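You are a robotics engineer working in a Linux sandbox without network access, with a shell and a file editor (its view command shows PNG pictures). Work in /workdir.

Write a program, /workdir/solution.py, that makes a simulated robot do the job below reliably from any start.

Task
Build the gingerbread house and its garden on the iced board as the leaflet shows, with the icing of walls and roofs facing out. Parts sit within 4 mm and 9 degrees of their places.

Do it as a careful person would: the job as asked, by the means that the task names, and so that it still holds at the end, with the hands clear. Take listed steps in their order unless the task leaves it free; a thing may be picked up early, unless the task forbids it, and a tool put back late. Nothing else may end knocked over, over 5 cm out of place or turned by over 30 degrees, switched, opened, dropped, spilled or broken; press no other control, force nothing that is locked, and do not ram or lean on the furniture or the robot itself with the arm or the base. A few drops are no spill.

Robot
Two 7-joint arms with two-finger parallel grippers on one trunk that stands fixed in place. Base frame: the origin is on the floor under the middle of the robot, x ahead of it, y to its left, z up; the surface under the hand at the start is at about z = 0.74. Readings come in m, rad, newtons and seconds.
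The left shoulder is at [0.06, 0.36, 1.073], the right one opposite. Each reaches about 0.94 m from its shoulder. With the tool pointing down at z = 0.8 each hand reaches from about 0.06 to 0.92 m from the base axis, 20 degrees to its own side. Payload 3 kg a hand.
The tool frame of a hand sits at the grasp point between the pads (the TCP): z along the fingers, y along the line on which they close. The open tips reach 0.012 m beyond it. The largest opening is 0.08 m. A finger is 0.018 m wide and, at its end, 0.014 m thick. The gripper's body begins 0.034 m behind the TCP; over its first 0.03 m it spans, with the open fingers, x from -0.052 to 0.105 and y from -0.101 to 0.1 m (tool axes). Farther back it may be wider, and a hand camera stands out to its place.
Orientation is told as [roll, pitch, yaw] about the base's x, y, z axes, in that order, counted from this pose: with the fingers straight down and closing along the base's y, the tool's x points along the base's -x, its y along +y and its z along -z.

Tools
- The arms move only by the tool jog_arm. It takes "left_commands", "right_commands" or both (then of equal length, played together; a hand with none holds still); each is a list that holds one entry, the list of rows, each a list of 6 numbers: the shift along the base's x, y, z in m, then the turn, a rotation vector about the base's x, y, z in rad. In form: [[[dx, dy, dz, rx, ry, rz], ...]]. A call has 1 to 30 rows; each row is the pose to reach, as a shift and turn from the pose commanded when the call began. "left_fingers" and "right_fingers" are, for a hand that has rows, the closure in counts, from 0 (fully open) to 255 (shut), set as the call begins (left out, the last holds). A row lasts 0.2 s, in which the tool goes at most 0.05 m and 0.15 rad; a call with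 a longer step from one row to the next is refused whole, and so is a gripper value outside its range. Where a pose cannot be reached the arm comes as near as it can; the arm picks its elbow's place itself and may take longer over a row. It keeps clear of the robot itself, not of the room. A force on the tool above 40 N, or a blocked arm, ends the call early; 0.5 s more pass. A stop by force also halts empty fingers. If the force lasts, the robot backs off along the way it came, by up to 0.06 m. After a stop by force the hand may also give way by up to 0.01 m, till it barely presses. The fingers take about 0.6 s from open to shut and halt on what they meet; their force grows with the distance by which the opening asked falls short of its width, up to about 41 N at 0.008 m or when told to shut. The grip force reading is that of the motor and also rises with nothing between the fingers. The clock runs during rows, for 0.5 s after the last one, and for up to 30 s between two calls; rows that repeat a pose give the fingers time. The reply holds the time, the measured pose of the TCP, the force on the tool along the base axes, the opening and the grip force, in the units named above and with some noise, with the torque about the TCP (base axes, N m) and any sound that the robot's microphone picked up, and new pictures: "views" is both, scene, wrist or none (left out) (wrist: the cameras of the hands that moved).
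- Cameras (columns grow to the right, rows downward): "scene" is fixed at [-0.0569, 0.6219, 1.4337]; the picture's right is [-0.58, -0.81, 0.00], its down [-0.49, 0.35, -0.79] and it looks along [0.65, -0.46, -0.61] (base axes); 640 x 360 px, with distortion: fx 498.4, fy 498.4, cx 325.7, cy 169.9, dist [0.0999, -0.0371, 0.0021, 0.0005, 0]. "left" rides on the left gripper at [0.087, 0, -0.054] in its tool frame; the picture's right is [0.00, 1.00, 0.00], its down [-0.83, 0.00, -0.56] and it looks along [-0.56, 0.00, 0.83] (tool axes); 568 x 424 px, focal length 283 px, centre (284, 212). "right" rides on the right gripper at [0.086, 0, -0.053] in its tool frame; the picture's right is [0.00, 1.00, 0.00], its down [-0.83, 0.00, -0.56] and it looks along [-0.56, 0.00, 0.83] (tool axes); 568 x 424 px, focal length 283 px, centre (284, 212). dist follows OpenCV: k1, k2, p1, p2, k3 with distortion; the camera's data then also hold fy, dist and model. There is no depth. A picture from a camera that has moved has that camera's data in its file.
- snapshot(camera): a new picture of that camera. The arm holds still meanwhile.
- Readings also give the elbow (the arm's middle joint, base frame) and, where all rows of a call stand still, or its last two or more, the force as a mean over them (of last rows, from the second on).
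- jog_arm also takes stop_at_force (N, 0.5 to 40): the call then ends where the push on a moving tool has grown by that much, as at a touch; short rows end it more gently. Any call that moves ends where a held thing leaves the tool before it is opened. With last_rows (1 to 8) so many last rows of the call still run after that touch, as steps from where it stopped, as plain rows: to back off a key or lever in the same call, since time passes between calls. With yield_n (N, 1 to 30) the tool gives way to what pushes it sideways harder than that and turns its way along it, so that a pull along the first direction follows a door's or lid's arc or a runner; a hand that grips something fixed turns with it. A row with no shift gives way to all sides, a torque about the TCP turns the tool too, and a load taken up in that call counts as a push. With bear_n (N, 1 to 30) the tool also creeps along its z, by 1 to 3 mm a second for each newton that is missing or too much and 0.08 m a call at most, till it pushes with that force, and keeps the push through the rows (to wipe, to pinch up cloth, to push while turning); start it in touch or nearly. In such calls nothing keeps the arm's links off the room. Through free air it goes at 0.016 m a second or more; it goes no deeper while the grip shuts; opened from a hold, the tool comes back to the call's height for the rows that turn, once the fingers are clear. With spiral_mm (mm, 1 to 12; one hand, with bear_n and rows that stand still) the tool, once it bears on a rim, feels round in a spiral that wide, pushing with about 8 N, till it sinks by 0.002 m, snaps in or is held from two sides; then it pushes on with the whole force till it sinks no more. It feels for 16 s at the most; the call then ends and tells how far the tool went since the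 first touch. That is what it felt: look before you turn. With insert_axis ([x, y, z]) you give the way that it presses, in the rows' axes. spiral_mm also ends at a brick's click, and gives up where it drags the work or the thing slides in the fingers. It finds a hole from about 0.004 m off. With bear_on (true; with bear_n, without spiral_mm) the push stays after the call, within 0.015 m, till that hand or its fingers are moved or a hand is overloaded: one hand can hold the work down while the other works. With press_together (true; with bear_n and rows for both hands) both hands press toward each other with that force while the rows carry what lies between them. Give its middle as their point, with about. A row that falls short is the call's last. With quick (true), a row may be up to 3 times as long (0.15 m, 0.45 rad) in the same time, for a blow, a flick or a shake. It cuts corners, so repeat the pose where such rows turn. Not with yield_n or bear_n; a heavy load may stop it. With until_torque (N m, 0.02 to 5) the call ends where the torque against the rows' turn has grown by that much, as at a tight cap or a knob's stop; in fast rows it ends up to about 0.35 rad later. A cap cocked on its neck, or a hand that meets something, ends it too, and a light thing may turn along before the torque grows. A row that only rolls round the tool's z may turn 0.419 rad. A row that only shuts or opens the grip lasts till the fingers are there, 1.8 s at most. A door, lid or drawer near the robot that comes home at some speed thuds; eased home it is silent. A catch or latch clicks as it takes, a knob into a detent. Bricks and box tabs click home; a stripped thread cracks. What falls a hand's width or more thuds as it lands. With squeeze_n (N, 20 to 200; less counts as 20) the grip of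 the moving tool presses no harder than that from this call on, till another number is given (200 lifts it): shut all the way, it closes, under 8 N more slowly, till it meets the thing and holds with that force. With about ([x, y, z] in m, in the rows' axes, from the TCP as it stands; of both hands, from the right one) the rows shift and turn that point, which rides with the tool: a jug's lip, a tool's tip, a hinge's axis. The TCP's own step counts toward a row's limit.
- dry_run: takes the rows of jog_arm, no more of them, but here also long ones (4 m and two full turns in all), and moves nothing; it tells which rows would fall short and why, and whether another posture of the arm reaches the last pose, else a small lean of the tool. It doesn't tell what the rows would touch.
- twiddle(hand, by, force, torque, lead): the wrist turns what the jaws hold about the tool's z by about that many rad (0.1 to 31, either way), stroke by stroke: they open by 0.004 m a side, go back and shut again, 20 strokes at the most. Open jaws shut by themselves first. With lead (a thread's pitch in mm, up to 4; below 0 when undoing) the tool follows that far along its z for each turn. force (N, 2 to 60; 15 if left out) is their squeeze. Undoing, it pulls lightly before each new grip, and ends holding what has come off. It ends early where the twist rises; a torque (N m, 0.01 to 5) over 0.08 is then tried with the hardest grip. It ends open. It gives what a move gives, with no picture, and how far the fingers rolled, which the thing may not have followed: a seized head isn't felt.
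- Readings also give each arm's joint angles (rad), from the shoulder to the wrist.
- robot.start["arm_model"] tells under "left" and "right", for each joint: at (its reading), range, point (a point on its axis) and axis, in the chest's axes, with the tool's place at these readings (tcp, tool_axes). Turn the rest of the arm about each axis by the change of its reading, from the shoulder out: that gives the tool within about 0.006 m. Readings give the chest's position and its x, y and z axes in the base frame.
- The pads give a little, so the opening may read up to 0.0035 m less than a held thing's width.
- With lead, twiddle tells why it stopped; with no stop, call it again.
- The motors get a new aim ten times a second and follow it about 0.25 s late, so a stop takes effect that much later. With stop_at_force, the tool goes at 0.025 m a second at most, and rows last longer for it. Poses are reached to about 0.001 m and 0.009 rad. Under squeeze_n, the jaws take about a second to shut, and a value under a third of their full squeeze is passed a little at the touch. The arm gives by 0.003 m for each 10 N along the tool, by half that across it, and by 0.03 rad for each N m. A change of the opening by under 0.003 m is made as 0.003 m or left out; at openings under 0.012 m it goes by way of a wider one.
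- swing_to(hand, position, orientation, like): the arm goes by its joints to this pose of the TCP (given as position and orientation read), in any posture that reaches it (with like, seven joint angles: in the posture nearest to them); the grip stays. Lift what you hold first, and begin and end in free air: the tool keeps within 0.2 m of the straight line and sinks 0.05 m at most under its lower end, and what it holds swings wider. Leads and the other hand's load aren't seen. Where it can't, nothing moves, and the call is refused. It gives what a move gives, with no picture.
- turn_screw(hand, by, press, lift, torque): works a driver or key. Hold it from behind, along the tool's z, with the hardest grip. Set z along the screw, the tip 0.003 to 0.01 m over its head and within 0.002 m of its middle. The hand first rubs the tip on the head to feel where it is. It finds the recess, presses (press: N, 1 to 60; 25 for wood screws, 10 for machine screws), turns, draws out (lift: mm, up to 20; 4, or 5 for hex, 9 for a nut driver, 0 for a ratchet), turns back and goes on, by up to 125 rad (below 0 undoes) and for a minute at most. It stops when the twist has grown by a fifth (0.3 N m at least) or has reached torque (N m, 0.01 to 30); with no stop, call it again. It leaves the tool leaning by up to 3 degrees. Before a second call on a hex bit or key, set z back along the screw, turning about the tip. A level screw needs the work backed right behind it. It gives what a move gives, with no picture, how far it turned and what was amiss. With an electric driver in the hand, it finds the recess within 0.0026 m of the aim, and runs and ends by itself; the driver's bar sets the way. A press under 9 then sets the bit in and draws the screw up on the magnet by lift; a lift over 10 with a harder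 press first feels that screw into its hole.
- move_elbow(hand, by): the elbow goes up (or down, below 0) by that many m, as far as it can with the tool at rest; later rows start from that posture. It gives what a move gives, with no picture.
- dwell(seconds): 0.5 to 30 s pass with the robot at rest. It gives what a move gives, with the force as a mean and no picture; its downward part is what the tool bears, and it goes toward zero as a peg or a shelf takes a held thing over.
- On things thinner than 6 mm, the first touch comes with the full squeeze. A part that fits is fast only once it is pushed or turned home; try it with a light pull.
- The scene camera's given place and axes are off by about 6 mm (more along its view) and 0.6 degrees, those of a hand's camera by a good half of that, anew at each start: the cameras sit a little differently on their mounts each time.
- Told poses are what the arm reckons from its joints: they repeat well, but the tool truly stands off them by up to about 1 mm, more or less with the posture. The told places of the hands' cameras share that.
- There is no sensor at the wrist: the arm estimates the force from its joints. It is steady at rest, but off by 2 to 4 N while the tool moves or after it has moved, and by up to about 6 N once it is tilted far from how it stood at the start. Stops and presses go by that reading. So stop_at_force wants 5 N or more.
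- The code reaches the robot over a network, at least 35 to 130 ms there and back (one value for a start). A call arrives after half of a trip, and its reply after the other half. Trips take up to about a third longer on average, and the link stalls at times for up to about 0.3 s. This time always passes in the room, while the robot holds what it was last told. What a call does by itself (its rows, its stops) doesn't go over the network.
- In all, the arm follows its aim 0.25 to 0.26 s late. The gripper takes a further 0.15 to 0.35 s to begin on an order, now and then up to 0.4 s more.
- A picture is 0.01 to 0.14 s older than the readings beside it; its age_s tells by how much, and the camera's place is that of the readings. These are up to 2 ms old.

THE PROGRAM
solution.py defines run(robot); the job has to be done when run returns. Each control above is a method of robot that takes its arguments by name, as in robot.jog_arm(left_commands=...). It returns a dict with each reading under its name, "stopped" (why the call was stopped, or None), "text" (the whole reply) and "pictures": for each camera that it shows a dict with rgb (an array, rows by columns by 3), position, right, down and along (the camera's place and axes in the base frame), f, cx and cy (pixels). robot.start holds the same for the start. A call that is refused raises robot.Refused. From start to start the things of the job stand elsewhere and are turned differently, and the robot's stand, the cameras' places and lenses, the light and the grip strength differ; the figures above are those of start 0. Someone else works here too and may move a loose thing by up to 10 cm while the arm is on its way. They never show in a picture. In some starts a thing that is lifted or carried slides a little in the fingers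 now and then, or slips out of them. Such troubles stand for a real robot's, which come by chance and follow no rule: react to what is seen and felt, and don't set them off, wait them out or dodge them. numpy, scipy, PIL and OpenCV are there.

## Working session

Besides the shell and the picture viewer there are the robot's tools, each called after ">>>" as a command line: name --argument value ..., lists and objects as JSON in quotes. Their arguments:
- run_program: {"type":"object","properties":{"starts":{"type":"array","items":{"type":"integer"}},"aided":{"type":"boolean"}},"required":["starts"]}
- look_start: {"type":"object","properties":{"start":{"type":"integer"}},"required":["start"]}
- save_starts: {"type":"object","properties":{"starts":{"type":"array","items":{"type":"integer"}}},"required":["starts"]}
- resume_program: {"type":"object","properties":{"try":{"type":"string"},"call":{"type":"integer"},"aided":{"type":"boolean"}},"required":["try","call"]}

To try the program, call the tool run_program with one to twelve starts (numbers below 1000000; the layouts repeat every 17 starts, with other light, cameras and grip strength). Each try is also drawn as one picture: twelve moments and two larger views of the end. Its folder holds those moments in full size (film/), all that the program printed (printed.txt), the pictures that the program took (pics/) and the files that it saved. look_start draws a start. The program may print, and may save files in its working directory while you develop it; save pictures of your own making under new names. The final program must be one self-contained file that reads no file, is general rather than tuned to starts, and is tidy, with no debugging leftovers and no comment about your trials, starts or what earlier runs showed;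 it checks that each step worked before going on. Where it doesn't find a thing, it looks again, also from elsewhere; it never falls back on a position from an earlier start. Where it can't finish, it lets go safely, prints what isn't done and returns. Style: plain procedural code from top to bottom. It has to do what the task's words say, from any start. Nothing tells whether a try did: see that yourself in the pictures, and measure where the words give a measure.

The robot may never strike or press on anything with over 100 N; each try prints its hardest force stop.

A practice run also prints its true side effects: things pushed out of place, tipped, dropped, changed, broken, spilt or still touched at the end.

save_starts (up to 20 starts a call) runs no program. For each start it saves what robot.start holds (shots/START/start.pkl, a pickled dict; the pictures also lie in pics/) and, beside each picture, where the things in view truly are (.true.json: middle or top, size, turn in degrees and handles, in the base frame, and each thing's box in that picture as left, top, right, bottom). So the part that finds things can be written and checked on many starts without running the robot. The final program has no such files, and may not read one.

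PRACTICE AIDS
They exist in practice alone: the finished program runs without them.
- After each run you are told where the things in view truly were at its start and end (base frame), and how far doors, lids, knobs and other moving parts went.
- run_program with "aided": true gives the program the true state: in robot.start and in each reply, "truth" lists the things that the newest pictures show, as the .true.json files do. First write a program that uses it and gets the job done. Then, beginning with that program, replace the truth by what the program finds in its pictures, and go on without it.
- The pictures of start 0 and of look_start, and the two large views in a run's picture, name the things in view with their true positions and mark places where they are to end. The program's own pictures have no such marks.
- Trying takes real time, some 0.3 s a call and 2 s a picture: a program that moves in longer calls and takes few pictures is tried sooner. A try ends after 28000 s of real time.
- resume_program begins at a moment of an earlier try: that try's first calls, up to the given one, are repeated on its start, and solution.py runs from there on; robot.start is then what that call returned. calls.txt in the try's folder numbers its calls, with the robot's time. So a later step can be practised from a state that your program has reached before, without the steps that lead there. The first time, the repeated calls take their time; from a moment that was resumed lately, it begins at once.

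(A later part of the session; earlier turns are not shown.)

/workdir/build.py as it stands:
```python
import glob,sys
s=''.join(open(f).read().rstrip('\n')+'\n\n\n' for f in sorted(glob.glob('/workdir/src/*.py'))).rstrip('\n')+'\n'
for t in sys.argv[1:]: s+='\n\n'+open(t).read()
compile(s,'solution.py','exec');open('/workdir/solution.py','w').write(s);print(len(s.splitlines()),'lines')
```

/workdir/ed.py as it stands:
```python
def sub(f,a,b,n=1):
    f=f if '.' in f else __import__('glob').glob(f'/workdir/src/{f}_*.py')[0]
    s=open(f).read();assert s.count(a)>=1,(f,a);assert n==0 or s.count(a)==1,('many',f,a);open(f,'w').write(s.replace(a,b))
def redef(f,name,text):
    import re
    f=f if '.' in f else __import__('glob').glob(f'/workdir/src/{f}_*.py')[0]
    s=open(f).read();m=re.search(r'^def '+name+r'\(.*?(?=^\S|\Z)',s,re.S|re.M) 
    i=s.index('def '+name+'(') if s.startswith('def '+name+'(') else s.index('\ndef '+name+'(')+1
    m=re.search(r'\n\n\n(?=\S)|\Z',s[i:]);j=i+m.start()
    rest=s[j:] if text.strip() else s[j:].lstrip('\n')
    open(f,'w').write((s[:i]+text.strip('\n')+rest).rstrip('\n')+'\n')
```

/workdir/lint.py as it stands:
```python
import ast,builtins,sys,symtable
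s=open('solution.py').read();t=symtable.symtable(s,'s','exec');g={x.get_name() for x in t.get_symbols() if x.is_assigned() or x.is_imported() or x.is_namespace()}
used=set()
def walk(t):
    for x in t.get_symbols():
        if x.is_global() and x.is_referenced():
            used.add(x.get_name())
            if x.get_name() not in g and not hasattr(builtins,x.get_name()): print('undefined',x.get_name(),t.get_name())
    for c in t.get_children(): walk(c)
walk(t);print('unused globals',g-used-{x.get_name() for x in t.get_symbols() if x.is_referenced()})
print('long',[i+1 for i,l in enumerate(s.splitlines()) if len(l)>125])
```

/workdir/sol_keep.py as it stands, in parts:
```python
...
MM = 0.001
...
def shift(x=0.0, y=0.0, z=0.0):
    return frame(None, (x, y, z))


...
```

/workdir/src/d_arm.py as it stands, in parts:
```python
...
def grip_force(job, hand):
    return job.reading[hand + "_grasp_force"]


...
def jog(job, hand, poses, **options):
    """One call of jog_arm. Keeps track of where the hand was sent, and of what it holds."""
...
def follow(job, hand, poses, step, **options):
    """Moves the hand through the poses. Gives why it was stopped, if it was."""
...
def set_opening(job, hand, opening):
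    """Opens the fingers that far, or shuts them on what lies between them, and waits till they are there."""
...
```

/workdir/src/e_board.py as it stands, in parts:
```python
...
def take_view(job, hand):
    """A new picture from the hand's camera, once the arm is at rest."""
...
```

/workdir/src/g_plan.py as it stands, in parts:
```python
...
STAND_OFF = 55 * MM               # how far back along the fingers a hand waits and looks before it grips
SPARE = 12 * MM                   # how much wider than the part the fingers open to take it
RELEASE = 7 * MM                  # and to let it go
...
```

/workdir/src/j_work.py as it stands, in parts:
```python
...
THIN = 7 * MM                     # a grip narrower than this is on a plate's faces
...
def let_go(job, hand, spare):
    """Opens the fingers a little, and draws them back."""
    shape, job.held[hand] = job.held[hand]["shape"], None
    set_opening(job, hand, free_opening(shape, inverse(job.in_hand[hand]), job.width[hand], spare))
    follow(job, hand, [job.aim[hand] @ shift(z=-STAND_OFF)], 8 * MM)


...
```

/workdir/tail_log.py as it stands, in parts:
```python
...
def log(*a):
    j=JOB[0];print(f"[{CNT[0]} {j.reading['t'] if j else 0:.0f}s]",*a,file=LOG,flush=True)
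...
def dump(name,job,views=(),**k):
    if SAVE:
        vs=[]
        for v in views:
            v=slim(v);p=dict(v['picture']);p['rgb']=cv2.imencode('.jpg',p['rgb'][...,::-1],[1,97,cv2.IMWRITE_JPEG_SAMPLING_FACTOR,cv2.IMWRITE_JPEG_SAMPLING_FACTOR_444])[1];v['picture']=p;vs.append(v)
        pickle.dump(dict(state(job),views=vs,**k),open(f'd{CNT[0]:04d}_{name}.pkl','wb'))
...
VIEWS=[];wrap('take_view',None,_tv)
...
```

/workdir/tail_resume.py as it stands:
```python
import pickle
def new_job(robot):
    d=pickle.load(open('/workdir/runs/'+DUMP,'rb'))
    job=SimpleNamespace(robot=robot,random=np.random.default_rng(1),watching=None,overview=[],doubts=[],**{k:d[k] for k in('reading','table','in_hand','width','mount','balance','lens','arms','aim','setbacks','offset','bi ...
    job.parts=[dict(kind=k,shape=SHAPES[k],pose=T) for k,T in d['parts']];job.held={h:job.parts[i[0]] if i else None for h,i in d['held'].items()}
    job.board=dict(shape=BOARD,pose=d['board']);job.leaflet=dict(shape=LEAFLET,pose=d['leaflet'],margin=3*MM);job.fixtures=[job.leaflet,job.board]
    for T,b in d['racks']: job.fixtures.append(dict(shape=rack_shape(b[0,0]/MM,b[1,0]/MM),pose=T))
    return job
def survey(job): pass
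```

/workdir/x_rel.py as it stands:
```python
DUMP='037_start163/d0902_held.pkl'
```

```bash
cd /workdir && sed -n 140,405p src/d_arm.py
```

```text
    if other_than:
        other = OTHER[other_than]
        groups += hand_points(tool_pose(job, other), job.reading[other + "_opening"], HANDS_APART)
        forearm = link_balls(job.arms[other], joint_angles(job, other)[None])[0]
        groups += [(forearm, LINK_RADIUS), (np.linspace(job.arms[other]["points"][1], forearm[0], 4)[:3], UPPER_RADIUS)]
        if job.held[other]:
            groups.append((carry(job.held[other]["pose"], job.held[other]["shape"]["skin"]), 3 * MM))
    floor = job.table + UNSEEN_HEIGHT * bool(missing_parts(job))
    return gather(floor, groups, [thing for thing in things if thing["shape"]["radius"] > 0.15])


@cache
def hand_skin(millimetres):
    """Points on the fingers and points on the palm, for an opening in whole millimetres."""
    boxes = hand_boxes(millimetres * MM)
    return box_points(boxes[:6], 7 * MM), box_points(boxes[6:], 18 * MM)


def hand_points(pose, opening, margin=2 * MM):
    fingers, palm = hand_skin(round(opening / MM))
    return [(carry(pose, fingers), margin), (carry(pose, palm), margin + 10 * MM)]


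def gather(table, groups, slabs=()):
    groups = [(np.full((1, 3), -9.0), 0)] + groups
    return SimpleNamespace(points=np.vstack([points for points, _ in groups]), table=table, slabs=slabs,
                           margins=np.concatenate([np.full(len(points), margin) for points, margin in groups]))


def boxes_clearance(around, pose, boxes, horizon=25 * MM):
    """How far the boxes, given in the frame of the pose, stay from the surroundings, up to the horizon."""
    local = pose[:3, :3].T @ around.points.T - (pose[:3, 3] @ pose[:3, :3])[:, None]
    beyond = np.maximum(boxes[:, 0].min(0)[:, None] - local, local - boxes[:, 1].max(0)[:, None])
    near = np.flatnonzero(beyond.max(0) < horizon + around.margins)
    corners = carry(pose, box_corners(boxes))
    gaps = [horizon, corners[:, 2].min() - around.table]
    gaps += [box_distance(slab["shape"]["box"][None], carry(inverse(slab["pose"]), corners)).min()
             - slab.get("margin", 0) for slab in around.slabs]
    if len(near):
        gaps.append((box_distance(boxes, local[:, near].T) - around.margins[near]).min())
    return min(gaps)


def links_clearance(around, balls):
    gaps = np.linalg.norm(around.points[::4, None] - balls[-3:], axis=2).min(1) - around.margins[::4]
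    wide = around.margins >= LINK_RADIUS
    arms = np.linalg.norm(around.points[wide, None] - balls, axis=2).min(initial=1) - LINK_RADIUS
    return min(gaps.min(), arms, balls[:, 2].min() - around.table) - LINK_RADIUS


def setbacks_at(job, hand, tools, radius):
    """For each pose of the tool, how often things have gone wrong with the hand about there."""
    return sum((np.abs(tools - tool)[:, :3] < (0.35, 0.35, 0.35, radius)).all((1, 2)) for tool in job.setbacks[hand])


def rows_to(job, hand, poses):
    """The poses as rows of a call: shifts and turns from the pose that the hand was last sent to."""
    rows = np.c_[poses[:, :3, 3] - job.aim[hand][:3, 3], rotation_vector(poses @ inverse(job.aim[hand]))]
    for last, row in zip(rows, rows[1:]):
        long_way = row[3:] - 2 * np.pi * unit(row[3:])
        if np.linalg.norm(long_way - last[3:]) < np.linalg.norm(row[3:] - last[3:]):
            row[3:] = long_way
    return rows


def blend(a, b, share):
    rotation = turn(*rotation_vector(b @ inverse(a)) * share) @ a
    return frame(rotation[:3, :3], a[:3, 3] + (b[:3, 3] - a[:3, 3]) * share)


def subdivide(start, poses, step, swing):
    """A path from the start through the poses, in steps no longer than step that turn no more than swing."""
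    path = []
    for a, b in zip([start] + list(poses), poses):
        distance, angle = gap_between(a, b)
        count = int(max(distance / step, angle / swing)) + 1
        path += [blend(a, b, (k + 1) / count) for k in range(count)]


def jog(job, hand, poses, **options):
    """One call of jog_arm. Keeps track of where the hand was sent, and of what it holds."""
    options[hand + "_commands"] = [rows_to(job, hand, poses).tolist()]
    try:
        job.reading = job.robot.jog_arm(squeeze_n=SQUEEZE, **options)
    except job.robot.Refused as refusal:
        raise Blocked(f"a move of the {hand} hand was refused: {refusal}") from None
    now, stopped = tool_pose(job, hand), job.reading["stopped"]
    lag = np.r_[poses[-1][:3, 3] - now[:3, 3], rotation_vector(poses[-1] @ inverse(now))]
    bounds = np.repeat([0.6 * MM, 0.006], 3)
    lag = np.zeros(6) if stopped else np.clip(lag, -bounds, bounds)
    job.aim[hand] = frame((turn(*lag[3:]) @ now)[:3, :3], now[:3, 3] + lag[:3])
    part = job.held[hand]
    if part:
        part["pose"] = shifted(now @ job.in_hand[hand], job.sag[hand])
        if job.reading[hand + "_opening"] < 2 * MM or grip_force(job, hand) < 0.7:
            job.held[hand] = None
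            raise Dropped(f"the {part['kind']} slipped out of the {hand} hand")
        if "left the tool" in str(stopped):
            raise Trouble(f"the {part['kind']} has swung in the {hand} hand")
    return stopped


def follow(job, hand, poses, step, **options):
    """Moves the hand through the poses. Gives why it was stopped, if it was."""
    path = subdivide(job.aim[hand], poses, step, 0.11)
    while len(path):
        turned = np.linalg.norm(rows_to(job, hand, path[:30])[:, 3:], axis=1)
        count = np.argmax(turned > 2.2) if turned.max() > 2.2 else 30
        stopped = jog(job, hand, path[:count], **options)
        if stopped:
            return stopped
        if (np.array(gap_between(job.aim[hand], path[:count][-1])) > (4 * MM, 0.03)).any():
            return OUT_OF_REACH
        path = path[count:]
    return None


def set_opening(job, hand, opening):
    """Opens the fingers that far, or shuts them on what lies between them, and waits till they are there."""
    counts = int(round(255 * (1 - np.clip(opening / FULL_OPENING, 0, 1))))
    jog(job, hand, job.aim[hand][None], **{hand + "_fingers": counts})
    for _ in range(4):
        before = job.reading[hand + "_opening"]
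        if opening and abs(before - opening) < 1.5 * MM:
            break
        jog(job, hand, job.aim[hand][None])
        if abs(job.reading[hand + "_opening"] - before) < 0.4 * MM:
            break
    return job.reading[hand + "_opening"]


def robot_agrees(job, hand, path):
    """Asks the robot whether it can take the hand along the path."""
    picks = np.unique(np.linspace(len(path) - 1, 0, 30).round().astype(int))
    try:
        reply = job.robot.dry_run(**{hand + "_commands": [rows_to(job, hand, path)[picks].tolist()]})
    except job.robot.Refused:
        return False
    return "fall short" not in reply["text"]


def path_is_clear(job, hand, path, seeds, around, opening, room):
    """Whether the hand, its arm and its load keep that much room along the path. They may have less at its ends."""
    joints, cost = solve_joints(job.arms[hand], path, seeds, "ranges")
    if not np.isfinite(cost[2:]).all():
        return False
    balls, boxes, part = link_balls(job.arms[hand], joints), hand_boxes(opening), job.held[hand]
    tests = [lambda k: boxes_clearance(around, path[k], boxes), lambda k: links_clearance(around, balls[k])]
    if part:
        tests.append(lambda k: boxes_clearance(around, path[k] @ job.in_hand[hand], part["shape"]["box"][None]))
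    along = np.r_[0, np.cumsum(np.linalg.norm(np.diff(path[:, :3, 3], axis=0), axis=1))]
    growth = 300 * room ** 2
    for test in tests:
        needed = np.minimum(test(0) + growth * along, test(-1) + growth * (along[-1] - along))
        needed = np.minimum(needed - 1 * MM, room)
        if test(-1) < -1 * MM or any(test(k) < needed[k] for k in np.argsort(np.abs(along - along[-1] / 2))):
            return False
    return True


def find_route(job, hand, goal, around, opening):
    """Stretches that take the hand to the goal: straight if that is free, else back, up, across and down."""
    arm, start = job.arms[hand], job.aim[hand]
    target, cost = solve_joints(arm, goal[None])
    if not np.isfinite(cost[0]):
        return None
    now = plain_posture(joint_angles(job, hand))
    count = int(max(np.abs(target - now).max() / 0.1, gap_between(start, goal)[0] / 0.02)) + 2
    shares = np.linspace(0, 1, count + 1)[1:]
    joints = now + (target - now) * shares[:, None]
    across = forward(arm, joints)[0]
    across[-1] = goal
    lowest, asked = min(start[2, 3], goal[2, 3]), 0
    for room, back, rise, draw in ROUTES:
        backs = [pose @ shift(z=-back) for pose in (start, goal)]
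        ends = [shifted(pose, max(lowest + rise - pose[2, 3], 0) * (UP + draw * unit(arm["points"][0] - pose[:3, 3])))
                for pose in backs]
        across[:, :3, 3] = ends[0][:3, 3] + (ends[1][:3, 3] - ends[0][:3, 3]) * shares[:, None]
        across[:, :3, 3] += np.outer(np.sin(np.pi * shares), unit(arm["points"][0] - across[count // 2, :3, 3])) * draw / 5
        stretches = [subdivide(start, [backs[0], ends[0]], 15 * MM, 1), across,
                     subdivide(ends[1], [backs[1], goal], 15 * MM, 1)]
        path = np.concatenate([start[None], *stretches])
        seeds = np.concatenate([np.tile(now, (len(stretches[0]) + 1, 1)), joints, np.tile(target, (len(stretches[2]), 1))])
        if asked < 8 and path_is_clear(job, hand, path, seeds, around, opening, room):
            asked += 1
            if robot_agrees(job, hand, path):
                thinned = across[np.unique(np.linspace(count - 1, 0, max(count // 2, 1)).round().astype(int))]
                return [backs[:1], ends[:1], list(thinned), backs[1:], [goal]]
    return None


def try_travel(job, hand, goal, opening=None):
    """Takes the hand to the goal by a clear route, if there is one. Empty fingers narrow before, or widen after."""
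    now = job.reading[hand + "_opening"]
    opening = now if opening is None else opening
    route = find_route(job, hand, goal, surroundings(job, other_than=hand), min(now, opening))
    if route is None:
        return False
    if opening < now - 1 * MM:
        set_opening(job, hand, opening)
    for stretch in route:
        if gap_between(job.aim[hand], stretch[-1])[0] > 1.5 * MM or gap_between(job.aim[hand], stretch[-1])[1] > 0.015:
            stopped = follow(job, hand, stretch, 30 * MM if job.held[hand] else 45 * MM)
            if stopped == OUT_OF_REACH:
                raise Blocked(f"the {hand} hand falls short on its way")
            if stopped:
                job.doubts.append(np.r_[job.aim[hand][:2, 3], job.table + 0.03])
                raise Trouble(f"the {hand} hand was stopped on its way: {stopped}")
    if opening > now + 1 * MM:
        set_opening(job, hand, opening)
    return True


def park(job, hand):
    """Takes the hand to its own side, well above the table. A load stays over the table, and low."""
    shoulder = job.arms[hand]["points"][0]
    goals = [frame(FINGERS_DOWN, (shoulder[0] + ahead, shoulder[1] + SIDE[hand] * out, job.table + height))
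             for ahead, out, height in PARKS]
    if job.held[hand]:
        goals = [frame(rotation, carry(job.board["pose"], np.array([-0.05, SIDE[hand] * out, 0.2])))
                 for rotation in (job.aim[hand][:3, :3], FINGERS_DOWN) for out in (0.2, 0.3)]
    for _ in range(3):
        if any(gap_between(job.aim[hand], goal)[0] < 5 * MM or try_travel(job, hand, goal) for goal in goals):
            if not job.held[hand] and is_twisted(job, hand):
                untwist(job, hand)
            return True
        if not step_aside(job, hand):
            break
    return False


def step_aside(job, hand):
    """Draws the hand straight toward its own side, without turning it. Gives whether there was room for that."""
    around, opening = surroundings(job, other_than=hand), job.reading[hand + "_opening"]
    for way in SIDESTEPS * (1, SIDE[hand], 1):
        path = subdivide(job.aim[hand], [job.aim[hand], shifted(job.aim[hand], way)], 15 * MM, 1)
        seeds = np.tile(joint_angles(job, hand), (len(path), 1))
        if path_is_clear(job, hand, path, seeds, around, opening, 8 * MM) and robot_agrees(job, hand, path):
            return not follow(job, hand, path[-1:], 30 * MM)
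    return False


def is_twisted(job, hand):
    return np.abs(joint_angles(job, hand)[[0, 2, 4]]).max() > 2


def untwist(job, hand):
    """Brings the parked arm back to its usual posture."""
    usual = solve_joints(job.arms[hand], job.aim[hand][None])[0][0]
    try:
        job.reading = job.robot.swing_to(hand=hand, position=list(job.reading[hand + "_position"]),
                                         orientation=list(job.reading[hand + "_orientation"]), like=usual.tolist())
    except job.robot.Refused:
        return
    job.aim[hand] = tool_pose(job, hand)


def travel(job, hand, goal, opening=None):
    """Takes the hand to the goal. The other hand makes way if it has to."""
    if try_travel(job, hand, goal, opening):
        return
    if not job.held[OTHER[hand]] and park(job, OTHER[hand]) and try_travel(job, hand, goal, opening):
        return
    if not (park(job, hand) and try_travel(job, hand, goal, opening)):
        raise Blocked(f"the {hand} hand finds no way")
```

```bash
cd /workdir && cat > x_rel2.py <<'E'
def build(job):
    hand='right';part=job.held[hand]
    def tr(n):
        log(n,job.reading[hand+'_opening'],grip_force(job,hand),job.reading[hand+'_ft_force'],[(t['centre'],t['yaw'],t['tilt']) for t in job.reading.get('truth') or [] if 'wall' in t['name']])
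    job.held[hand]=None
    set_opening(job,hand,6*MM+SPARE);tr('open')
    follow(job,hand,[job.aim[hand]@shift(z=-STAND_OFF)],8*MM);tr('55')
    take_view(job,'left');take_view(job,hand);tr('view');dump('x',job,VIEWS)
def clear_hands(job): pass
E
python build.py x_rel.py tail_resume.py x_rel2.py tail_log.py; cat tail_log.py | head -80
```

```text
3014 lines
import pickle,time,traceback,json
np.set_printoptions(suppress=True,linewidth=200,precision=2)
LOG=open('log.txt','w');CNT=[0];JOB=[None];ONLY=globals().get('ONLY',99);SAVE=globals().get('SAVE',True)
def log(*a):
    j=JOB[0];print(f"[{CNT[0]} {j.reading['t'] if j else 0:.0f}s]",*a,file=LOG,flush=True)
def slim(v): return {k:x for k,x in v.items() if k not in('image','maps','depth','known','gains','edges')}
def state(job):
    return dict(parts=[(p['kind'],p['pose']) for p in job.parts],held={h:[i for i,p in enumerate(job.parts) if p is job.held[h]] for h in HANDS},in_hand=dict(job.in_hand),width=dict(job.width),board=job.board and job.board['pose'],table=job.table,
      leaflet=job.leaflet and job.leaflet['pose'],racks=[(f['pose'],f['shape']['box']) for f in job.fixtures[2:]],mount=job.mount,offset=job.offset,bias=job.bias,sag=dict(job.sag),balance=job.balance,lens=job.lens,arms=job.arms,aim=dict(job.aim),setbacks=job.setbacks,
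      reading={k:v for k,v in job.reading.items() if k!='pictures'},calls=CNT[0])
def dump(name,job,views=(),**k):
    if SAVE:
        vs=[]
        for v in views:
            v=slim(v);p=dict(v['picture']);p['rgb']=cv2.imencode('.jpg',p['rgb'][...,::-1],[1,97,cv2.IMWRITE_JPEG_SAMPLING_FACTOR,cv2.IMWRITE_JPEG_SAMPLING_FACTOR_444])[1];v['picture']=p;vs.append(v)
        pickle.dump(dict(state(job),views=vs,**k),open(f'd{CNT[0]:04d}_{name}.pkl','wb'))
def tw(T): t=to_twist(T);return f"{(t[:3]*1000).round(1)}{np.degrees(t[3:]).round(1)}"
def rel(a,b): return f"{((a[:3,3]-b[:3,3])*1000).round(1)}{np.degrees(rotation_vector(a@inverse(b))).round(1)}"
def tru(job,part,pose):
    T=[t for t in job.reading.get('truth') or [] if part['kind'].split()[-1] in t['name']]
    if not T: return ''
    c=carry(pose,part['shape']['corners']);c=(c.min(0)+c.max(0))/2;t=min(T,key=lambda t:np.linalg.norm(c-t['centre']))
    return f" TRUE{((np.array(t['centre'])-c)*1000).round(1)} yaw{t['yaw']} tilt{t['tilt']}"
def desc(h,base=None):
    T=(h.stop.pose if base is None else base)@h.grip if base is not None or hasattr(h,'stop') else h.grip
    return f"{h.hand[0]} w{h.width*1000:.0f} p{(h.grip[:3,3]*1000).round().astype(int)} z{T[:3,2].round(2)} c{h.cost:.1f}"+(f" g{h.gap*1000:.1f} s{h.stop.cost:.1f}" if hasattr(h,'gap') else '')
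def wrap(name,before=None,after=None):
    f=globals()[name]
    def g(*a,**k):
        c=before(*a,**k) if before else None;t0=time.process_time()
        r=f(*a,**k)
        if after: after(r,time.process_time()-t0,*a,**k)
        return r
    globals()[name]=g
class Spy:
    def __init__(s,r): s.r=r;s.start=r.start;s.Refused=r.Refused
    def __getattr__(s,n):
        def f(**k):
            CNT[0]+=1;r=getattr(s.r,n)(**k)
            if n=='jog_arm' and r['stopped']:
                h='left' if 'left_commands' in k else 'right';log('  STOP',h,r['stopped'][:70],'F',r[h+'_ft_force'],'at',r[h+'_position'])
            return r
        return f
GOAL=[None]
wrap('find_plan',None,lambda P,t,job,part,stops,without=():log("  try without",[p["kind"] for p in without],bool(P)) if without else (dump('plan',job,part=[i for i,p in enumerate(job.parts) if p is part][0],stops=stops),log('PLAN',part['kind'],f'{t:.0f}s',P and (desc(P.first)+' > '+(desc(P.last)+(' GOAL' if any(P.last.stop is s for s in stops) else ' REST') if P.last else 'MEET '+desc(P.taker,P.meeting)+str(P.meeting[:3,3]))))))
wrap('pushing_plan',None,lambda P,t,job,part:log('PUSH',part['kind'],f'{t:.0f}s',P and (P.hand,P.opening,tw(P.start),P.stroke*1000)))
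wrap('rough_plan',None,lambda P,t,job,part:log('ROUGH',part['kind'],f'{t:.0f}s',P and desc(P.first)))
wrap('turning_plan',None,lambda P,t,job,part:log('TURN',part['kind'],f'{t:.0f}s',P and desc(P.first)+' > '+desc(P.last)))
wrap('set_down',lambda job,hand:log('SETDOWN',hand))
wrap('glance_over',None,lambda r,t,job,*a:job.doubts and log('  DOUBTS',job.doubts,f'{t:.0f}s'))
wrap('put',lambda job,part,hold:GOAL.__setitem__(0,hold.stop.pose))
wrap('watch',None,lambda r,t,job,hold,*a:log('  watch',f'{t:.0f}s',job.watching and (tw(job.watching.aim@job.lens[job.watching.hand]),job.watching.shown is not None and round(job.watching.shown[2,3]-job.watching.pose[2,3],2))))
def _hb(job,hand,views,*a): PRE[0]=shifted(tool_pose(job,hand),job.sag[hand])@job.in_hand[hand]
def _held(r,t,job,hand,views,*a):
    p=job.held[hand];fit=TR[0];dump('held',job,views,hand=hand,fit=fit.pose,start=PRE[0])
    g=GOAL[0] if GOAL[0] is not None else fit.pose
    log(f"  held s{fit.sureness:.2f} n{fit.evidence} {TR[1]} ch",rel(fit.pose,PRE[0]),'goal',rel(fit.pose,nearest_twin(p['shape'],fit.pose,g)),tru(job,p,fit.pose))
PRE=[None];TR=[None,None,None];ALL=[]
wrap('fit_held',_hb,_held)
def _tr(r,t,job,shape,pose,*a): TR[:]=r,('stay' if r is ALL[0] else f'MOVED from {ALL[0].sureness:.2f}')+f'/{len(ALL)}',pose;LAST[0]=(r,pose)
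wrap('tracked_fit',lambda *a:ALL.clear(),_tr)
LAST=[None]
wrap('judged_fit',None,lambda r,t,shape,pose,*a,**k:(LAST.__setitem__(0,(r,pose)),ALL.append(r) if len(ALL)<30 else 0))
def _tv(v,t,job,hand): VIEWS.append(v);del VIEWS[:-2]
VIEWS=[];wrap('take_view',None,_tv)
def _co(job,part,hold,tool):
    r,p=LAST[0];dump('grip',job,VIEWS[-1:],fit=r.pose,start=p,kind=part['kind']);log(f"  grip s{r.sureness:.2f} c{r.colour:.1f} n{r.evidence} {TR[1]}",rel(r.pose,p),tru(job,part,r.pose))
wrap('close_on',_co,lambda r,t,job,part,hold,tool:log('  opening',job.reading[hold.hand+'_opening'],f'w{hold.width*1e3:.1f}',grip_force(job,hold.hand),'F',job.reading[hold.hand+'_ft_force']))
def _cp(r,t,job,part,hand):
    dump('placed',job,VIEWS);log('  PLACED',part['kind'],f's{TR[0].sureness:.2f} n{TR[0].evidence} {TR[1]}',part['pose'] is not None and (rel(part['pose'],nearest_twin(part['shape'],part['pose'],GOAL[0]))+tru(job,part,part['pose'])))
wrap('check_placed',None,_cp)
_review=review
def review(job,part,views,doubt):
    old=part['pose'];_review(job,part,views,doubt)
    if part['pose'] is not old: log('  REVIEW',part['kind'],'lost' if part['pose'] is None else rel(part['pose'],old),f"s{LAST[0][0].sureness:.2f}")
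wrap('search_near',lambda job,point,views:dump('near',job,views,point=point),lambda r,t,job,point,views:log('  NEAR',point,f'{t:.0f}s missing',[p['kind'] for p in missing_parts(job)],len(r)))
wrap('search_table',lambda job:dump('table',job,job.overview),lambda r,t,job:log('  TABLE',f'{t:.0f}s missing',[p['kind'] for p in missing_parts(job)],len(r)))
wrap('calibrate',lambda job,views,things,r:len(things)>1 and dump('calib',job,views),lambda r,t,job,views,things,re:log('  CALIB',f'{r:.2f} {t:.0f}s',tw(things[0]['pose']),[(tw(job.mount[h]),(job.offset[h]*1000).round(1),(job.bias[h]*1000).round(1)) for h in HANDS]))
wrap('search',None,lambda r,t,job,shape,*a:log('    search',[k for k in SHAPES if SHAPES[k] is shape][0],r and f"s{r.sureness:.2f} {tw(r.pose)}") if job.fixtures[2:] and not job.overview or r is None or r.sureness<.6 else None)
_init=Trouble.__init__
```

>>> resume_program --try "037_start163" --call 902 --aided true

```text
start 163: the program ran to its end; ended at 1428 s after 4 calls; force stops 0; side effects: none; picture: runs/039_start163/film.png
truly, at the start (base frame, m): gingerbread side wall middle [0.63, 0.245, 0.781], turned -90.0 degrees; gingerbread side wall middle [0.63, -0.245, 0.781], turned -90.0 degrees; gingerbread door gable middle [0.705, 0.245, 0.796], turned -90.0 degrees; gingerbread window gable middle [0.705, -0.245, 0.796], turned -90.0 degrees; gingerbread roof middle [0.401, 0.235, 0.75], turned -6.0 degrees; gingerbread roof middle [0.445, -0.286, 0.75], turned -1.0 degrees; gingerbread ridge middle [0.56, 0.245, 0.763], turned -90.0 degrees; gingerbread chimney middle [0.493, 0.386, 0.76], turned 21.0 degrees; gingerbread door middle [0.49, -0.41, 0.769], turned -90.0 degrees; tall fir foot middle [0.63, 0.385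, 0.788], turned -90.0 degrees; tall fir tip middle [0.705, 0.385, 0.79], turned -90.0 degrees; short fir foot middle [0.63, -0.385, 0.776], turned -90.0 degrees; short fir tip middle [0.705, -0.385, 0.777], turned -90.0 degrees; gingerbread fence middle [0.56, -0.22, 0.764], turned -90.0 degrees; gingerbread fence middle [0.56, -0.33, 0.764], turned -90.0 degrees; gumdrop middle [0.416, 0.35, 0.752], turned -137.0 degrees
truly, at the end (base frame, m): gingerbread side wall middle [0.597, -0.301, 0.754], turned 89.0 degrees; gingerbread window gable middle [0.705, -0.255, 0.796], turned -90.0 degrees; gingerbread roof middle [0.445, -0.286, 0.75], turned -1.0 degrees; gingerbread door middle [0.49, -0.41, 0.769], turned -90.0 degrees; short fir foot middle [0.63, -0.385, 0.776], turned -90.0 degrees; short fir tip middle [0.705, -0.385, 0.777], turned -90.0 degrees; gingerbread fence middle [0.529, -0.223, 0.75], turned -90.0 degrees; gingerbread fence middle [0.526, -0.329, 0.743], turned -90.0 degrees; gumdrop middle [0.417, -0.41, 0.752], turned -50.0 degrees; gumdrop middle [0.449, -0.475, 0.752], turned -132.0 degrees; iced slate board middle [0.57, 0.0, 0.751], turned -90.0 degrees
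Not done: left wall, right wall, rear gable, front gable, door, left roof, right roof, ridge, chimney, tall fir foot, short fir foot, tall fir tip, short fir tip, left red gumdrop, right red gumdrop, left yellow gumdrop, right yellow gumdrop, left fence, right fence
4 calls 5s real 1s cpu 142MB
```

```bash
cd /workdir && head -5 runs/039_start163/log.txt | cut -c1-300; ls runs/039_start163/film runs/039_start163/pics | head -40; grep -n "STAND_OFF =\|SPARE =\|RELEASE =\|SLOT_DEPTH =\|RACK_" src/*.py | head -20
```

```text
[1 1424s] open 0.0179 0.0 [0.3, 1.0, -0.4] [([0.626, -0.301, 0.781], 91.0, 5)]
[2 1426s] 55 0.0179 0.0 [-1.4, 0.7, -0.4] [([0.597, -0.301, 0.754], 89.0, 90)]
[4 1428s] view 0.0179 0.0 [-1.4, 0.8, -0.1] [([0.597, -0.301, 0.754], 89.0, 90)]
[4 1428s] END left wall [ -1.  -68.1  -0.2][  -1.4  -32.9 -176.1]
[4 1428s] END right wall [-1.  -2.1 -0.2][-21.1   0.8   0.8]
runs/039_start163/film:
00_1422s.png
01_1422s.png
02_1422s.png
03_1422s.png
04_1422s.png
05_1422s.png
06_1428s.png
07_1428s.png
08_1428s.png
09_1428s.png
10_1428s.png
11_1428s.png

runs/039_start163/pics:
962_left.json
962_left.png
965_left.json
965_left.png
966_right.json
966_right.png
src/b_kit.py:7:SLOT_DEPTH = 8 * MM
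src/f_search.py:7:RACK_FLOOR = 4 * MM
src/f_search.py:181:    floors = job.table + np.array([0, BOARD_HEIGHT - SLOT_DEPTH, BOARD_HEIGHT] + [RACK_FLOOR] * shape["plate"])
src/g_plan.py:6:STAND_OFF = 55 * MM               # how far back along the fingers a hand waits and looks before it grips
src/g_plan.py:7:SPARE = 12 * MM                   # how much wider than the part the fingers open to take it
src/g_plan.py:8:RELEASE = 7 * MM                  # and to let it go
src/g_plan.py:183:    racks = [(rack["pose"] @ shift(z=RACK_FLOOR), rack["shape"]["box"][:, 0] + (5 * MM, -5 * MM))
```

View /workdir/runs/039_start163/film.png

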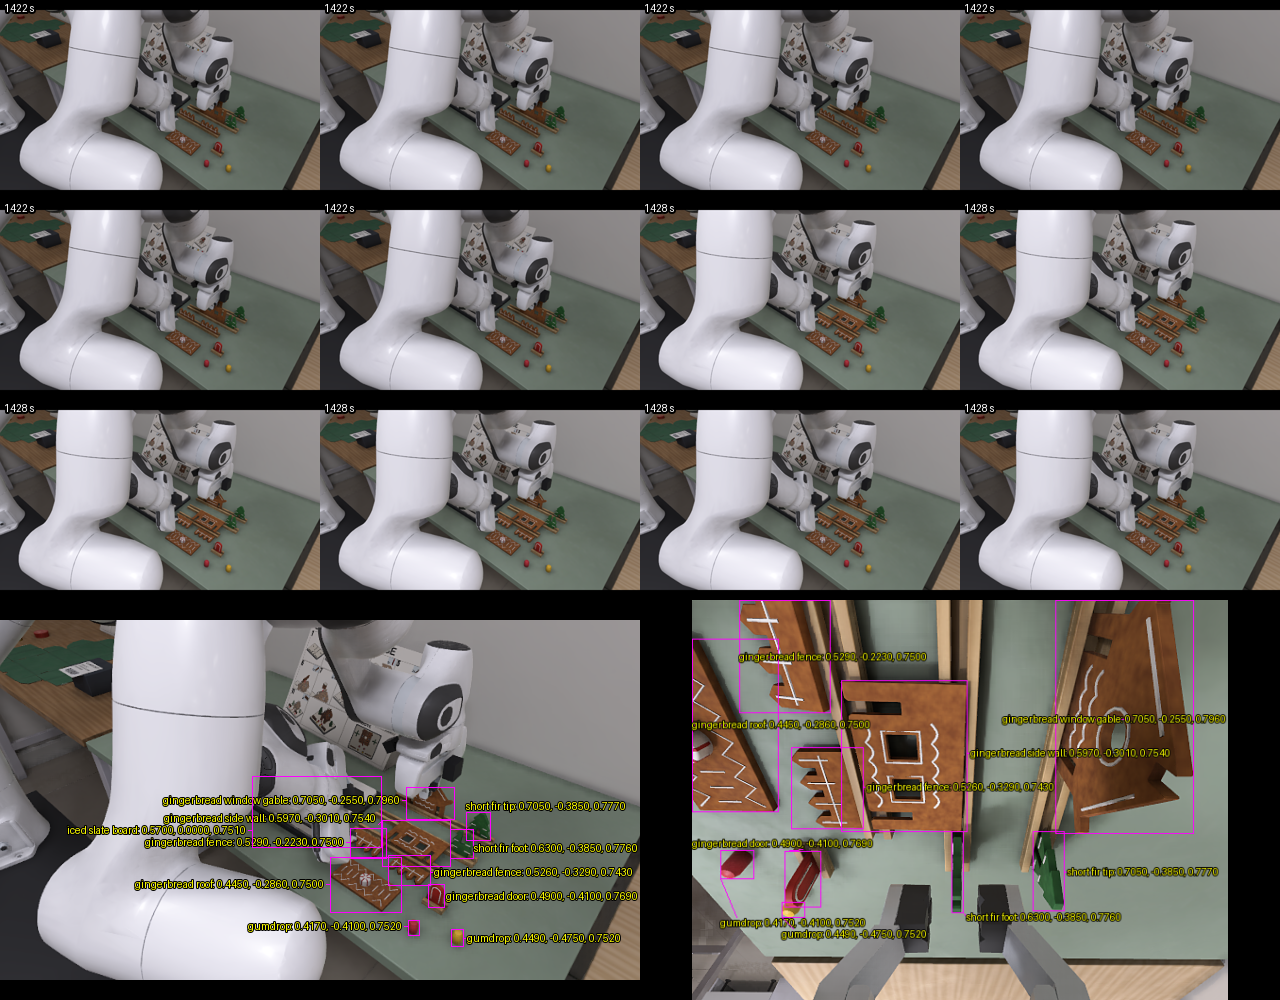

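```bash
cd /workdir && cat > x_rel2.py <<'E'
def build(job):
    hand='right';part=job.held[hand]
    def tr(n):
        log(n,job.reading[hand+'_opening'],grip_force(job,hand),job.reading[hand+'_ft_force'],[(t['centre'],t['yaw'],t['tilt']) for t in job.reading.get('truth') or [] if 'wall' in t['name']])
    job.held[hand]=None
    set_opening(job,hand,9.5*MM);tr('ajar')
    for i in range(3): jog(job,hand,job.aim[hand][None]);tr('still')
    set_opening(job,hand,6*MM+SPARE);tr('open')
    follow(job,hand,[job.aim[hand]@shift(z=-STAND_OFF)],8*MM);tr('55')
    take_view(job,'left');take_view(job,hand);tr('view')
def clear_hands(job): pass
E
python build.py x_rel.py tail_resume.py x_rel2.py tail_log.py
```

```text
3016 lines
```

>>> resume_program --try "037_start163" --call 902 --aided true

```text
start 163: the program ran to its end; ended at 1432 s after 8 calls; force stops 0; side effects: none; picture: runs/040_start163/film.png
truly, at the start (base frame, m): gingerbread side wall middle [0.63, 0.245, 0.781], turned -90.0 degrees; gingerbread side wall middle [0.63, -0.245, 0.781], turned -90.0 degrees; gingerbread door gable middle [0.705, 0.245, 0.796], turned -90.0 degrees; gingerbread window gable middle [0.705, -0.245, 0.796], turned -90.0 degrees; gingerbread roof middle [0.401, 0.235, 0.75], turned -6.0 degrees; gingerbread roof middle [0.445, -0.286, 0.75], turned -1.0 degrees; gingerbread ridge middle [0.56, 0.245, 0.763], turned -90.0 degrees; gingerbread chimney middle [0.493, 0.386, 0.76], turned 21.0 degrees; gingerbread door middle [0.49, -0.41, 0.769], turned -90.0 degrees; tall fir foot middle [0.63, 0.385, 0.788], turned -90.0 degrees; tall fir tip middle [0.705, 0.385, 0.79], turned -90.0 degrees; short fir foot middle [0.63, -0.385, 0.776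], turned -90.0 degrees; short fir tip middle [0.705, -0.385, 0.777], turned -90.0 degrees; gingerbread fence middle [0.56, -0.22, 0.764], turned -90.0 degrees; gingerbread fence middle [0.56, -0.33, 0.764], turned -90.0 degrees; gumdrop middle [0.416, 0.35, 0.752], turned -137.0 degrees
truly, at the end (base frame, m): gingerbread side wall middle [0.629, -0.301, 0.781], turned 91.0 degrees; gingerbread window gable middle [0.705, -0.255, 0.796], turned -90.0 degrees; gingerbread roof middle [0.445, -0.286, 0.75], turned -1.0 degrees; gingerbread door middle [0.49, -0.41, 0.769], turned -90.0 degrees; short fir foot middle [0.63, -0.385, 0.776], turned -90.0 degrees; short fir tip middle [0.705, -0.385, 0.777], turned -90.0 degrees; gingerbread fence middle [0.56, -0.22, 0.764], turned -90.0 degrees; gingerbread fence middle [0.56, -0.33, 0.764], turned -90.0 degrees; gumdrop middle [0.417, -0.41, 0.752], turned -50.0 degrees; gumdrop middle [0.449, -0.475, 0.752], turned -132.0 degrees; iced slate board middle [0.57, 0.0, 0.751], turned -90.0 degrees
Not done: left wall, right wall, rear gable, front gable, door, left roof, right roof, ridge, chimney, tall fir foot, short fir foot, tall fir tip, short fir tip, left red gumdrop, right red gumdrop, left yellow gumdrop, right yellow gumdrop, left fence, right fence
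8 calls 7s real 1s cpu 141MB
```

```bash
cd /workdir && grep -v END runs/040_start163/log.txt | cut -c1-200; sed -n 1,60p src/b_kit.py; grep -n "def rack_shape" -A12 src/*.py
```

```text
[1 1424s] ajar 0.0099 0.0 [0.3, 1.0, -0.5] [([0.629, -0.301, 0.781], 91.0, 0)]
[2 1425s] still 0.0099 0.1 [0.3, 1.1, -0.5] [([0.629, -0.301, 0.781], 91.0, 0)]
[3 1426s] still 0.0099 0.1 [0.3, 1.0, -0.6] [([0.629, -0.301, 0.781], 91.0, 0)]
[4 1427s] still 0.0099 0.0 [0.3, 1.0, -0.5] [([0.629, -0.301, 0.781], 91.0, 0)]
[5 1428s] open 0.0179 0.0 [0.3, 1.0, -0.4] [([0.629, -0.301, 0.781], 91.0, 0)]
[6 1430s] 55 0.0179 0.0 [-1.0, 1.3, -0.5] [([0.629, -0.301, 0.781], 91.0, 0)]
[8 1432s] view 0.0179 0.1 [-1.0, 1.4, -0.5] [([0.629, -0.301, 0.781], 91.0, 0)]
# ---------------------------------------------------------------------------------------------------
# The kit. A plate's frame lies in the middle of its lower edge: x along it, z up, the icing toward -y.
# The board's frame lies in the middle of its iced top: x toward the house, y toward the tall fir.
# ---------------------------------------------------------------------------------------------------

BOARD_HEIGHT = 22 * MM
SLOT_DEPTH = 8 * MM
HOUSE_X = 40
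ABOUT_FACE = turn(z=np.pi)
ICING_UP = turn(x=-90 * DEG)
DOOR_SLOT = shift(-27.1 * MM, 5 * MM) @ turn(z=35 * DEG)


def board_shape():
    def ring(points):
        return [(x, -y) for x, y in points]

    rounded = [(sx * (98 + 12 * np.cos(a)), sy * (133 + 12 * np.sin(a)))
               for sx, sy in ((1, 1), (-1, 1), (-1, -1), (1, -1))
               for a in np.linspace(0, np.pi / 2, 5)[::sx * sy]]
    door = carry(DOOR_SLOT, np.array([(x, y, 0) for x, y in rectangle(-13.5, 13.5, -4, 4)]) * MM)[:, :2] / MM
    holes = [ring(door)]
    for s in (1, -1):
        holes += [ring(rectangle(HOUSE_X - 59, HOUSE_X + 59, s * 29, s * 37)),
                  ring(rectangle(HOUSE_X - 4, HOUSE_X + 4, s * 92, s * 124)),
                  ring(rectangle(-94, -86, s * 55, s * 131)),
                  polygon(10.6, 8, -58, s * 30), polygon(10.6, 8, -92, s * 30)]
    return make_shape([prism([rounded] + holes, -8, 0, "white", LYING), block(-116, 116, -151, 151, -22, -8)], 2 * MM)


def across(*points):
    """Pinches from the left edge to the right edge at these points (x, z) of the right edge."""
    return [((-x, 0, z), (x, 0, z)) for x, z in points]


def both_sides(*pinches):
    """Pinches in a plate's plane, each from a point (x, z) to another, and their mirror images."""
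    return list({((s * x0, 0, z0), (s * x1, 0, z1)) for x0, z0, x1, z1 in pinches for s in (1, -1)})


def plate(half, pinches, colour="brown", holes=(), twins=(), **traits):
    """A plate. Pinches are pairs of points on its rim for the fingers, and twins are poses that serve as well."""
    return make_shape([prism([mirrored(half)] + list(holes), -3, 3, colour)], colour=colour, plate=True,
                      pinches=sorted(pinches), twins=[np.eye(4), *twins], rests=[ICING_UP, ICING_UP @ ABOUT_FACE], **traits)


def arch(radius, z):
    return [(radius * np.sin(a), z + radius * np.cos(a)) for a in np.linspace(0, np.pi / 2, 5)]


def notch(x, z, depth):
    """An 8 mm notch at x in an edge at height z, with its bevelled mouth, walked toward +x."""
    mouth = z + 1.5 * np.sign(depth)
    return [(x - 5.5, z), (x - 4, mouth), (x - 4, z + depth), (x + 4, z + depth), (x + 4, mouth), (x + 5.5, z)]


def gable(foot, pinches, holes=()):
    """A gable is too wide for the hand. Lying flat, it is pinched with one finger in its doorway or window."""
    upper = [(47, 0), (47, 41.5), (63.5, 57.8), (59.2, 62.1), (57.2, 61.8), (50.2, 57.3), (4.5, 103), (4, 101),
             (4, 93), (0, 93)]
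src/b_kit.py:100:def rack_shape(x0, x1):
src/b_kit.py-101-    rails = [block(x0, x1, -10, -4, 0, 12, "brown"), block(x0, x1, 4, 10, 0, 12, "brown")]
src/b_kit.py-102-    return make_shape(rails + [block(x0, x1, -4, 4, 0, 4, "brown")], 2 * MM)
src/b_kit.py-103-
src/b_kit.py-104-
src/b_kit.py-105-TALL_TIERS = [(15, 14.5), (29, 14.5), (16, 38.5), (24, 38.5), (13, 62.5), (18.5, 62.5)]
src/b_kit.py-106-SHORT_TIERS = [(15, 10.5), (25, 10.5), (14, 28), (20.7, 28), (11.5, 44.5), (16, 44.5)]
src/b_kit.py-107-BOARD = board_shape()
src/b_kit.py-108-LEAFLET = make_shape([block(-210, 210, 0, 3, 0, 297, "any")], 3 * MM)
src/b_kit.py-109-LEAFLET_LEAN = turn(z=-90 * DEG) @ turn(x=-30 * DEG)
src/b_kit.py-110-LEAFLET_BOUND = shift(0.13, 0, -BOARD_HEIGHT) @ LEAFLET_LEAN    # the leaflet stands no nearer to the board than this
src/b_kit.py-111-UNSEEN_HEIGHT = 0.11                                            # nothing else on the table is taller than this
src/b_kit.py-112-SHAPES = {
```

```bash
cd /workdir && cp -r src bak/src12 && cat > e27.py <<'E'
from ed import *
sub('j','''    """Opens the fingers a little, and draws them back."""
    shape, job.held[hand] = job.held[hand]["shape"], None
''','''    """Opens the fingers a little, and draws them back. A plate first comes to rest between fingers that stand ajar."""
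    shape, job.held[hand] = job.held[hand]["shape"], None
    if job.width[hand] < THIN:
        set_opening(job, hand, job.width[hand] + RELEASE / 2)
''')
E
python e27.py; python lint.py; cat cfg.py; python build.py cfg.py tail_log.py
```

```text
unused globals {'json'}
long [2894, 2895, 2896, 2905, 2922, 2923, 2929, 2940, 2955, 2959, 2960, 2966, 2971, 2974, 2981, 2982, 2984, 2989, 2990, 2991, 2992, 2993, 3012, 3016]
CAP=4500
2994 lines
```

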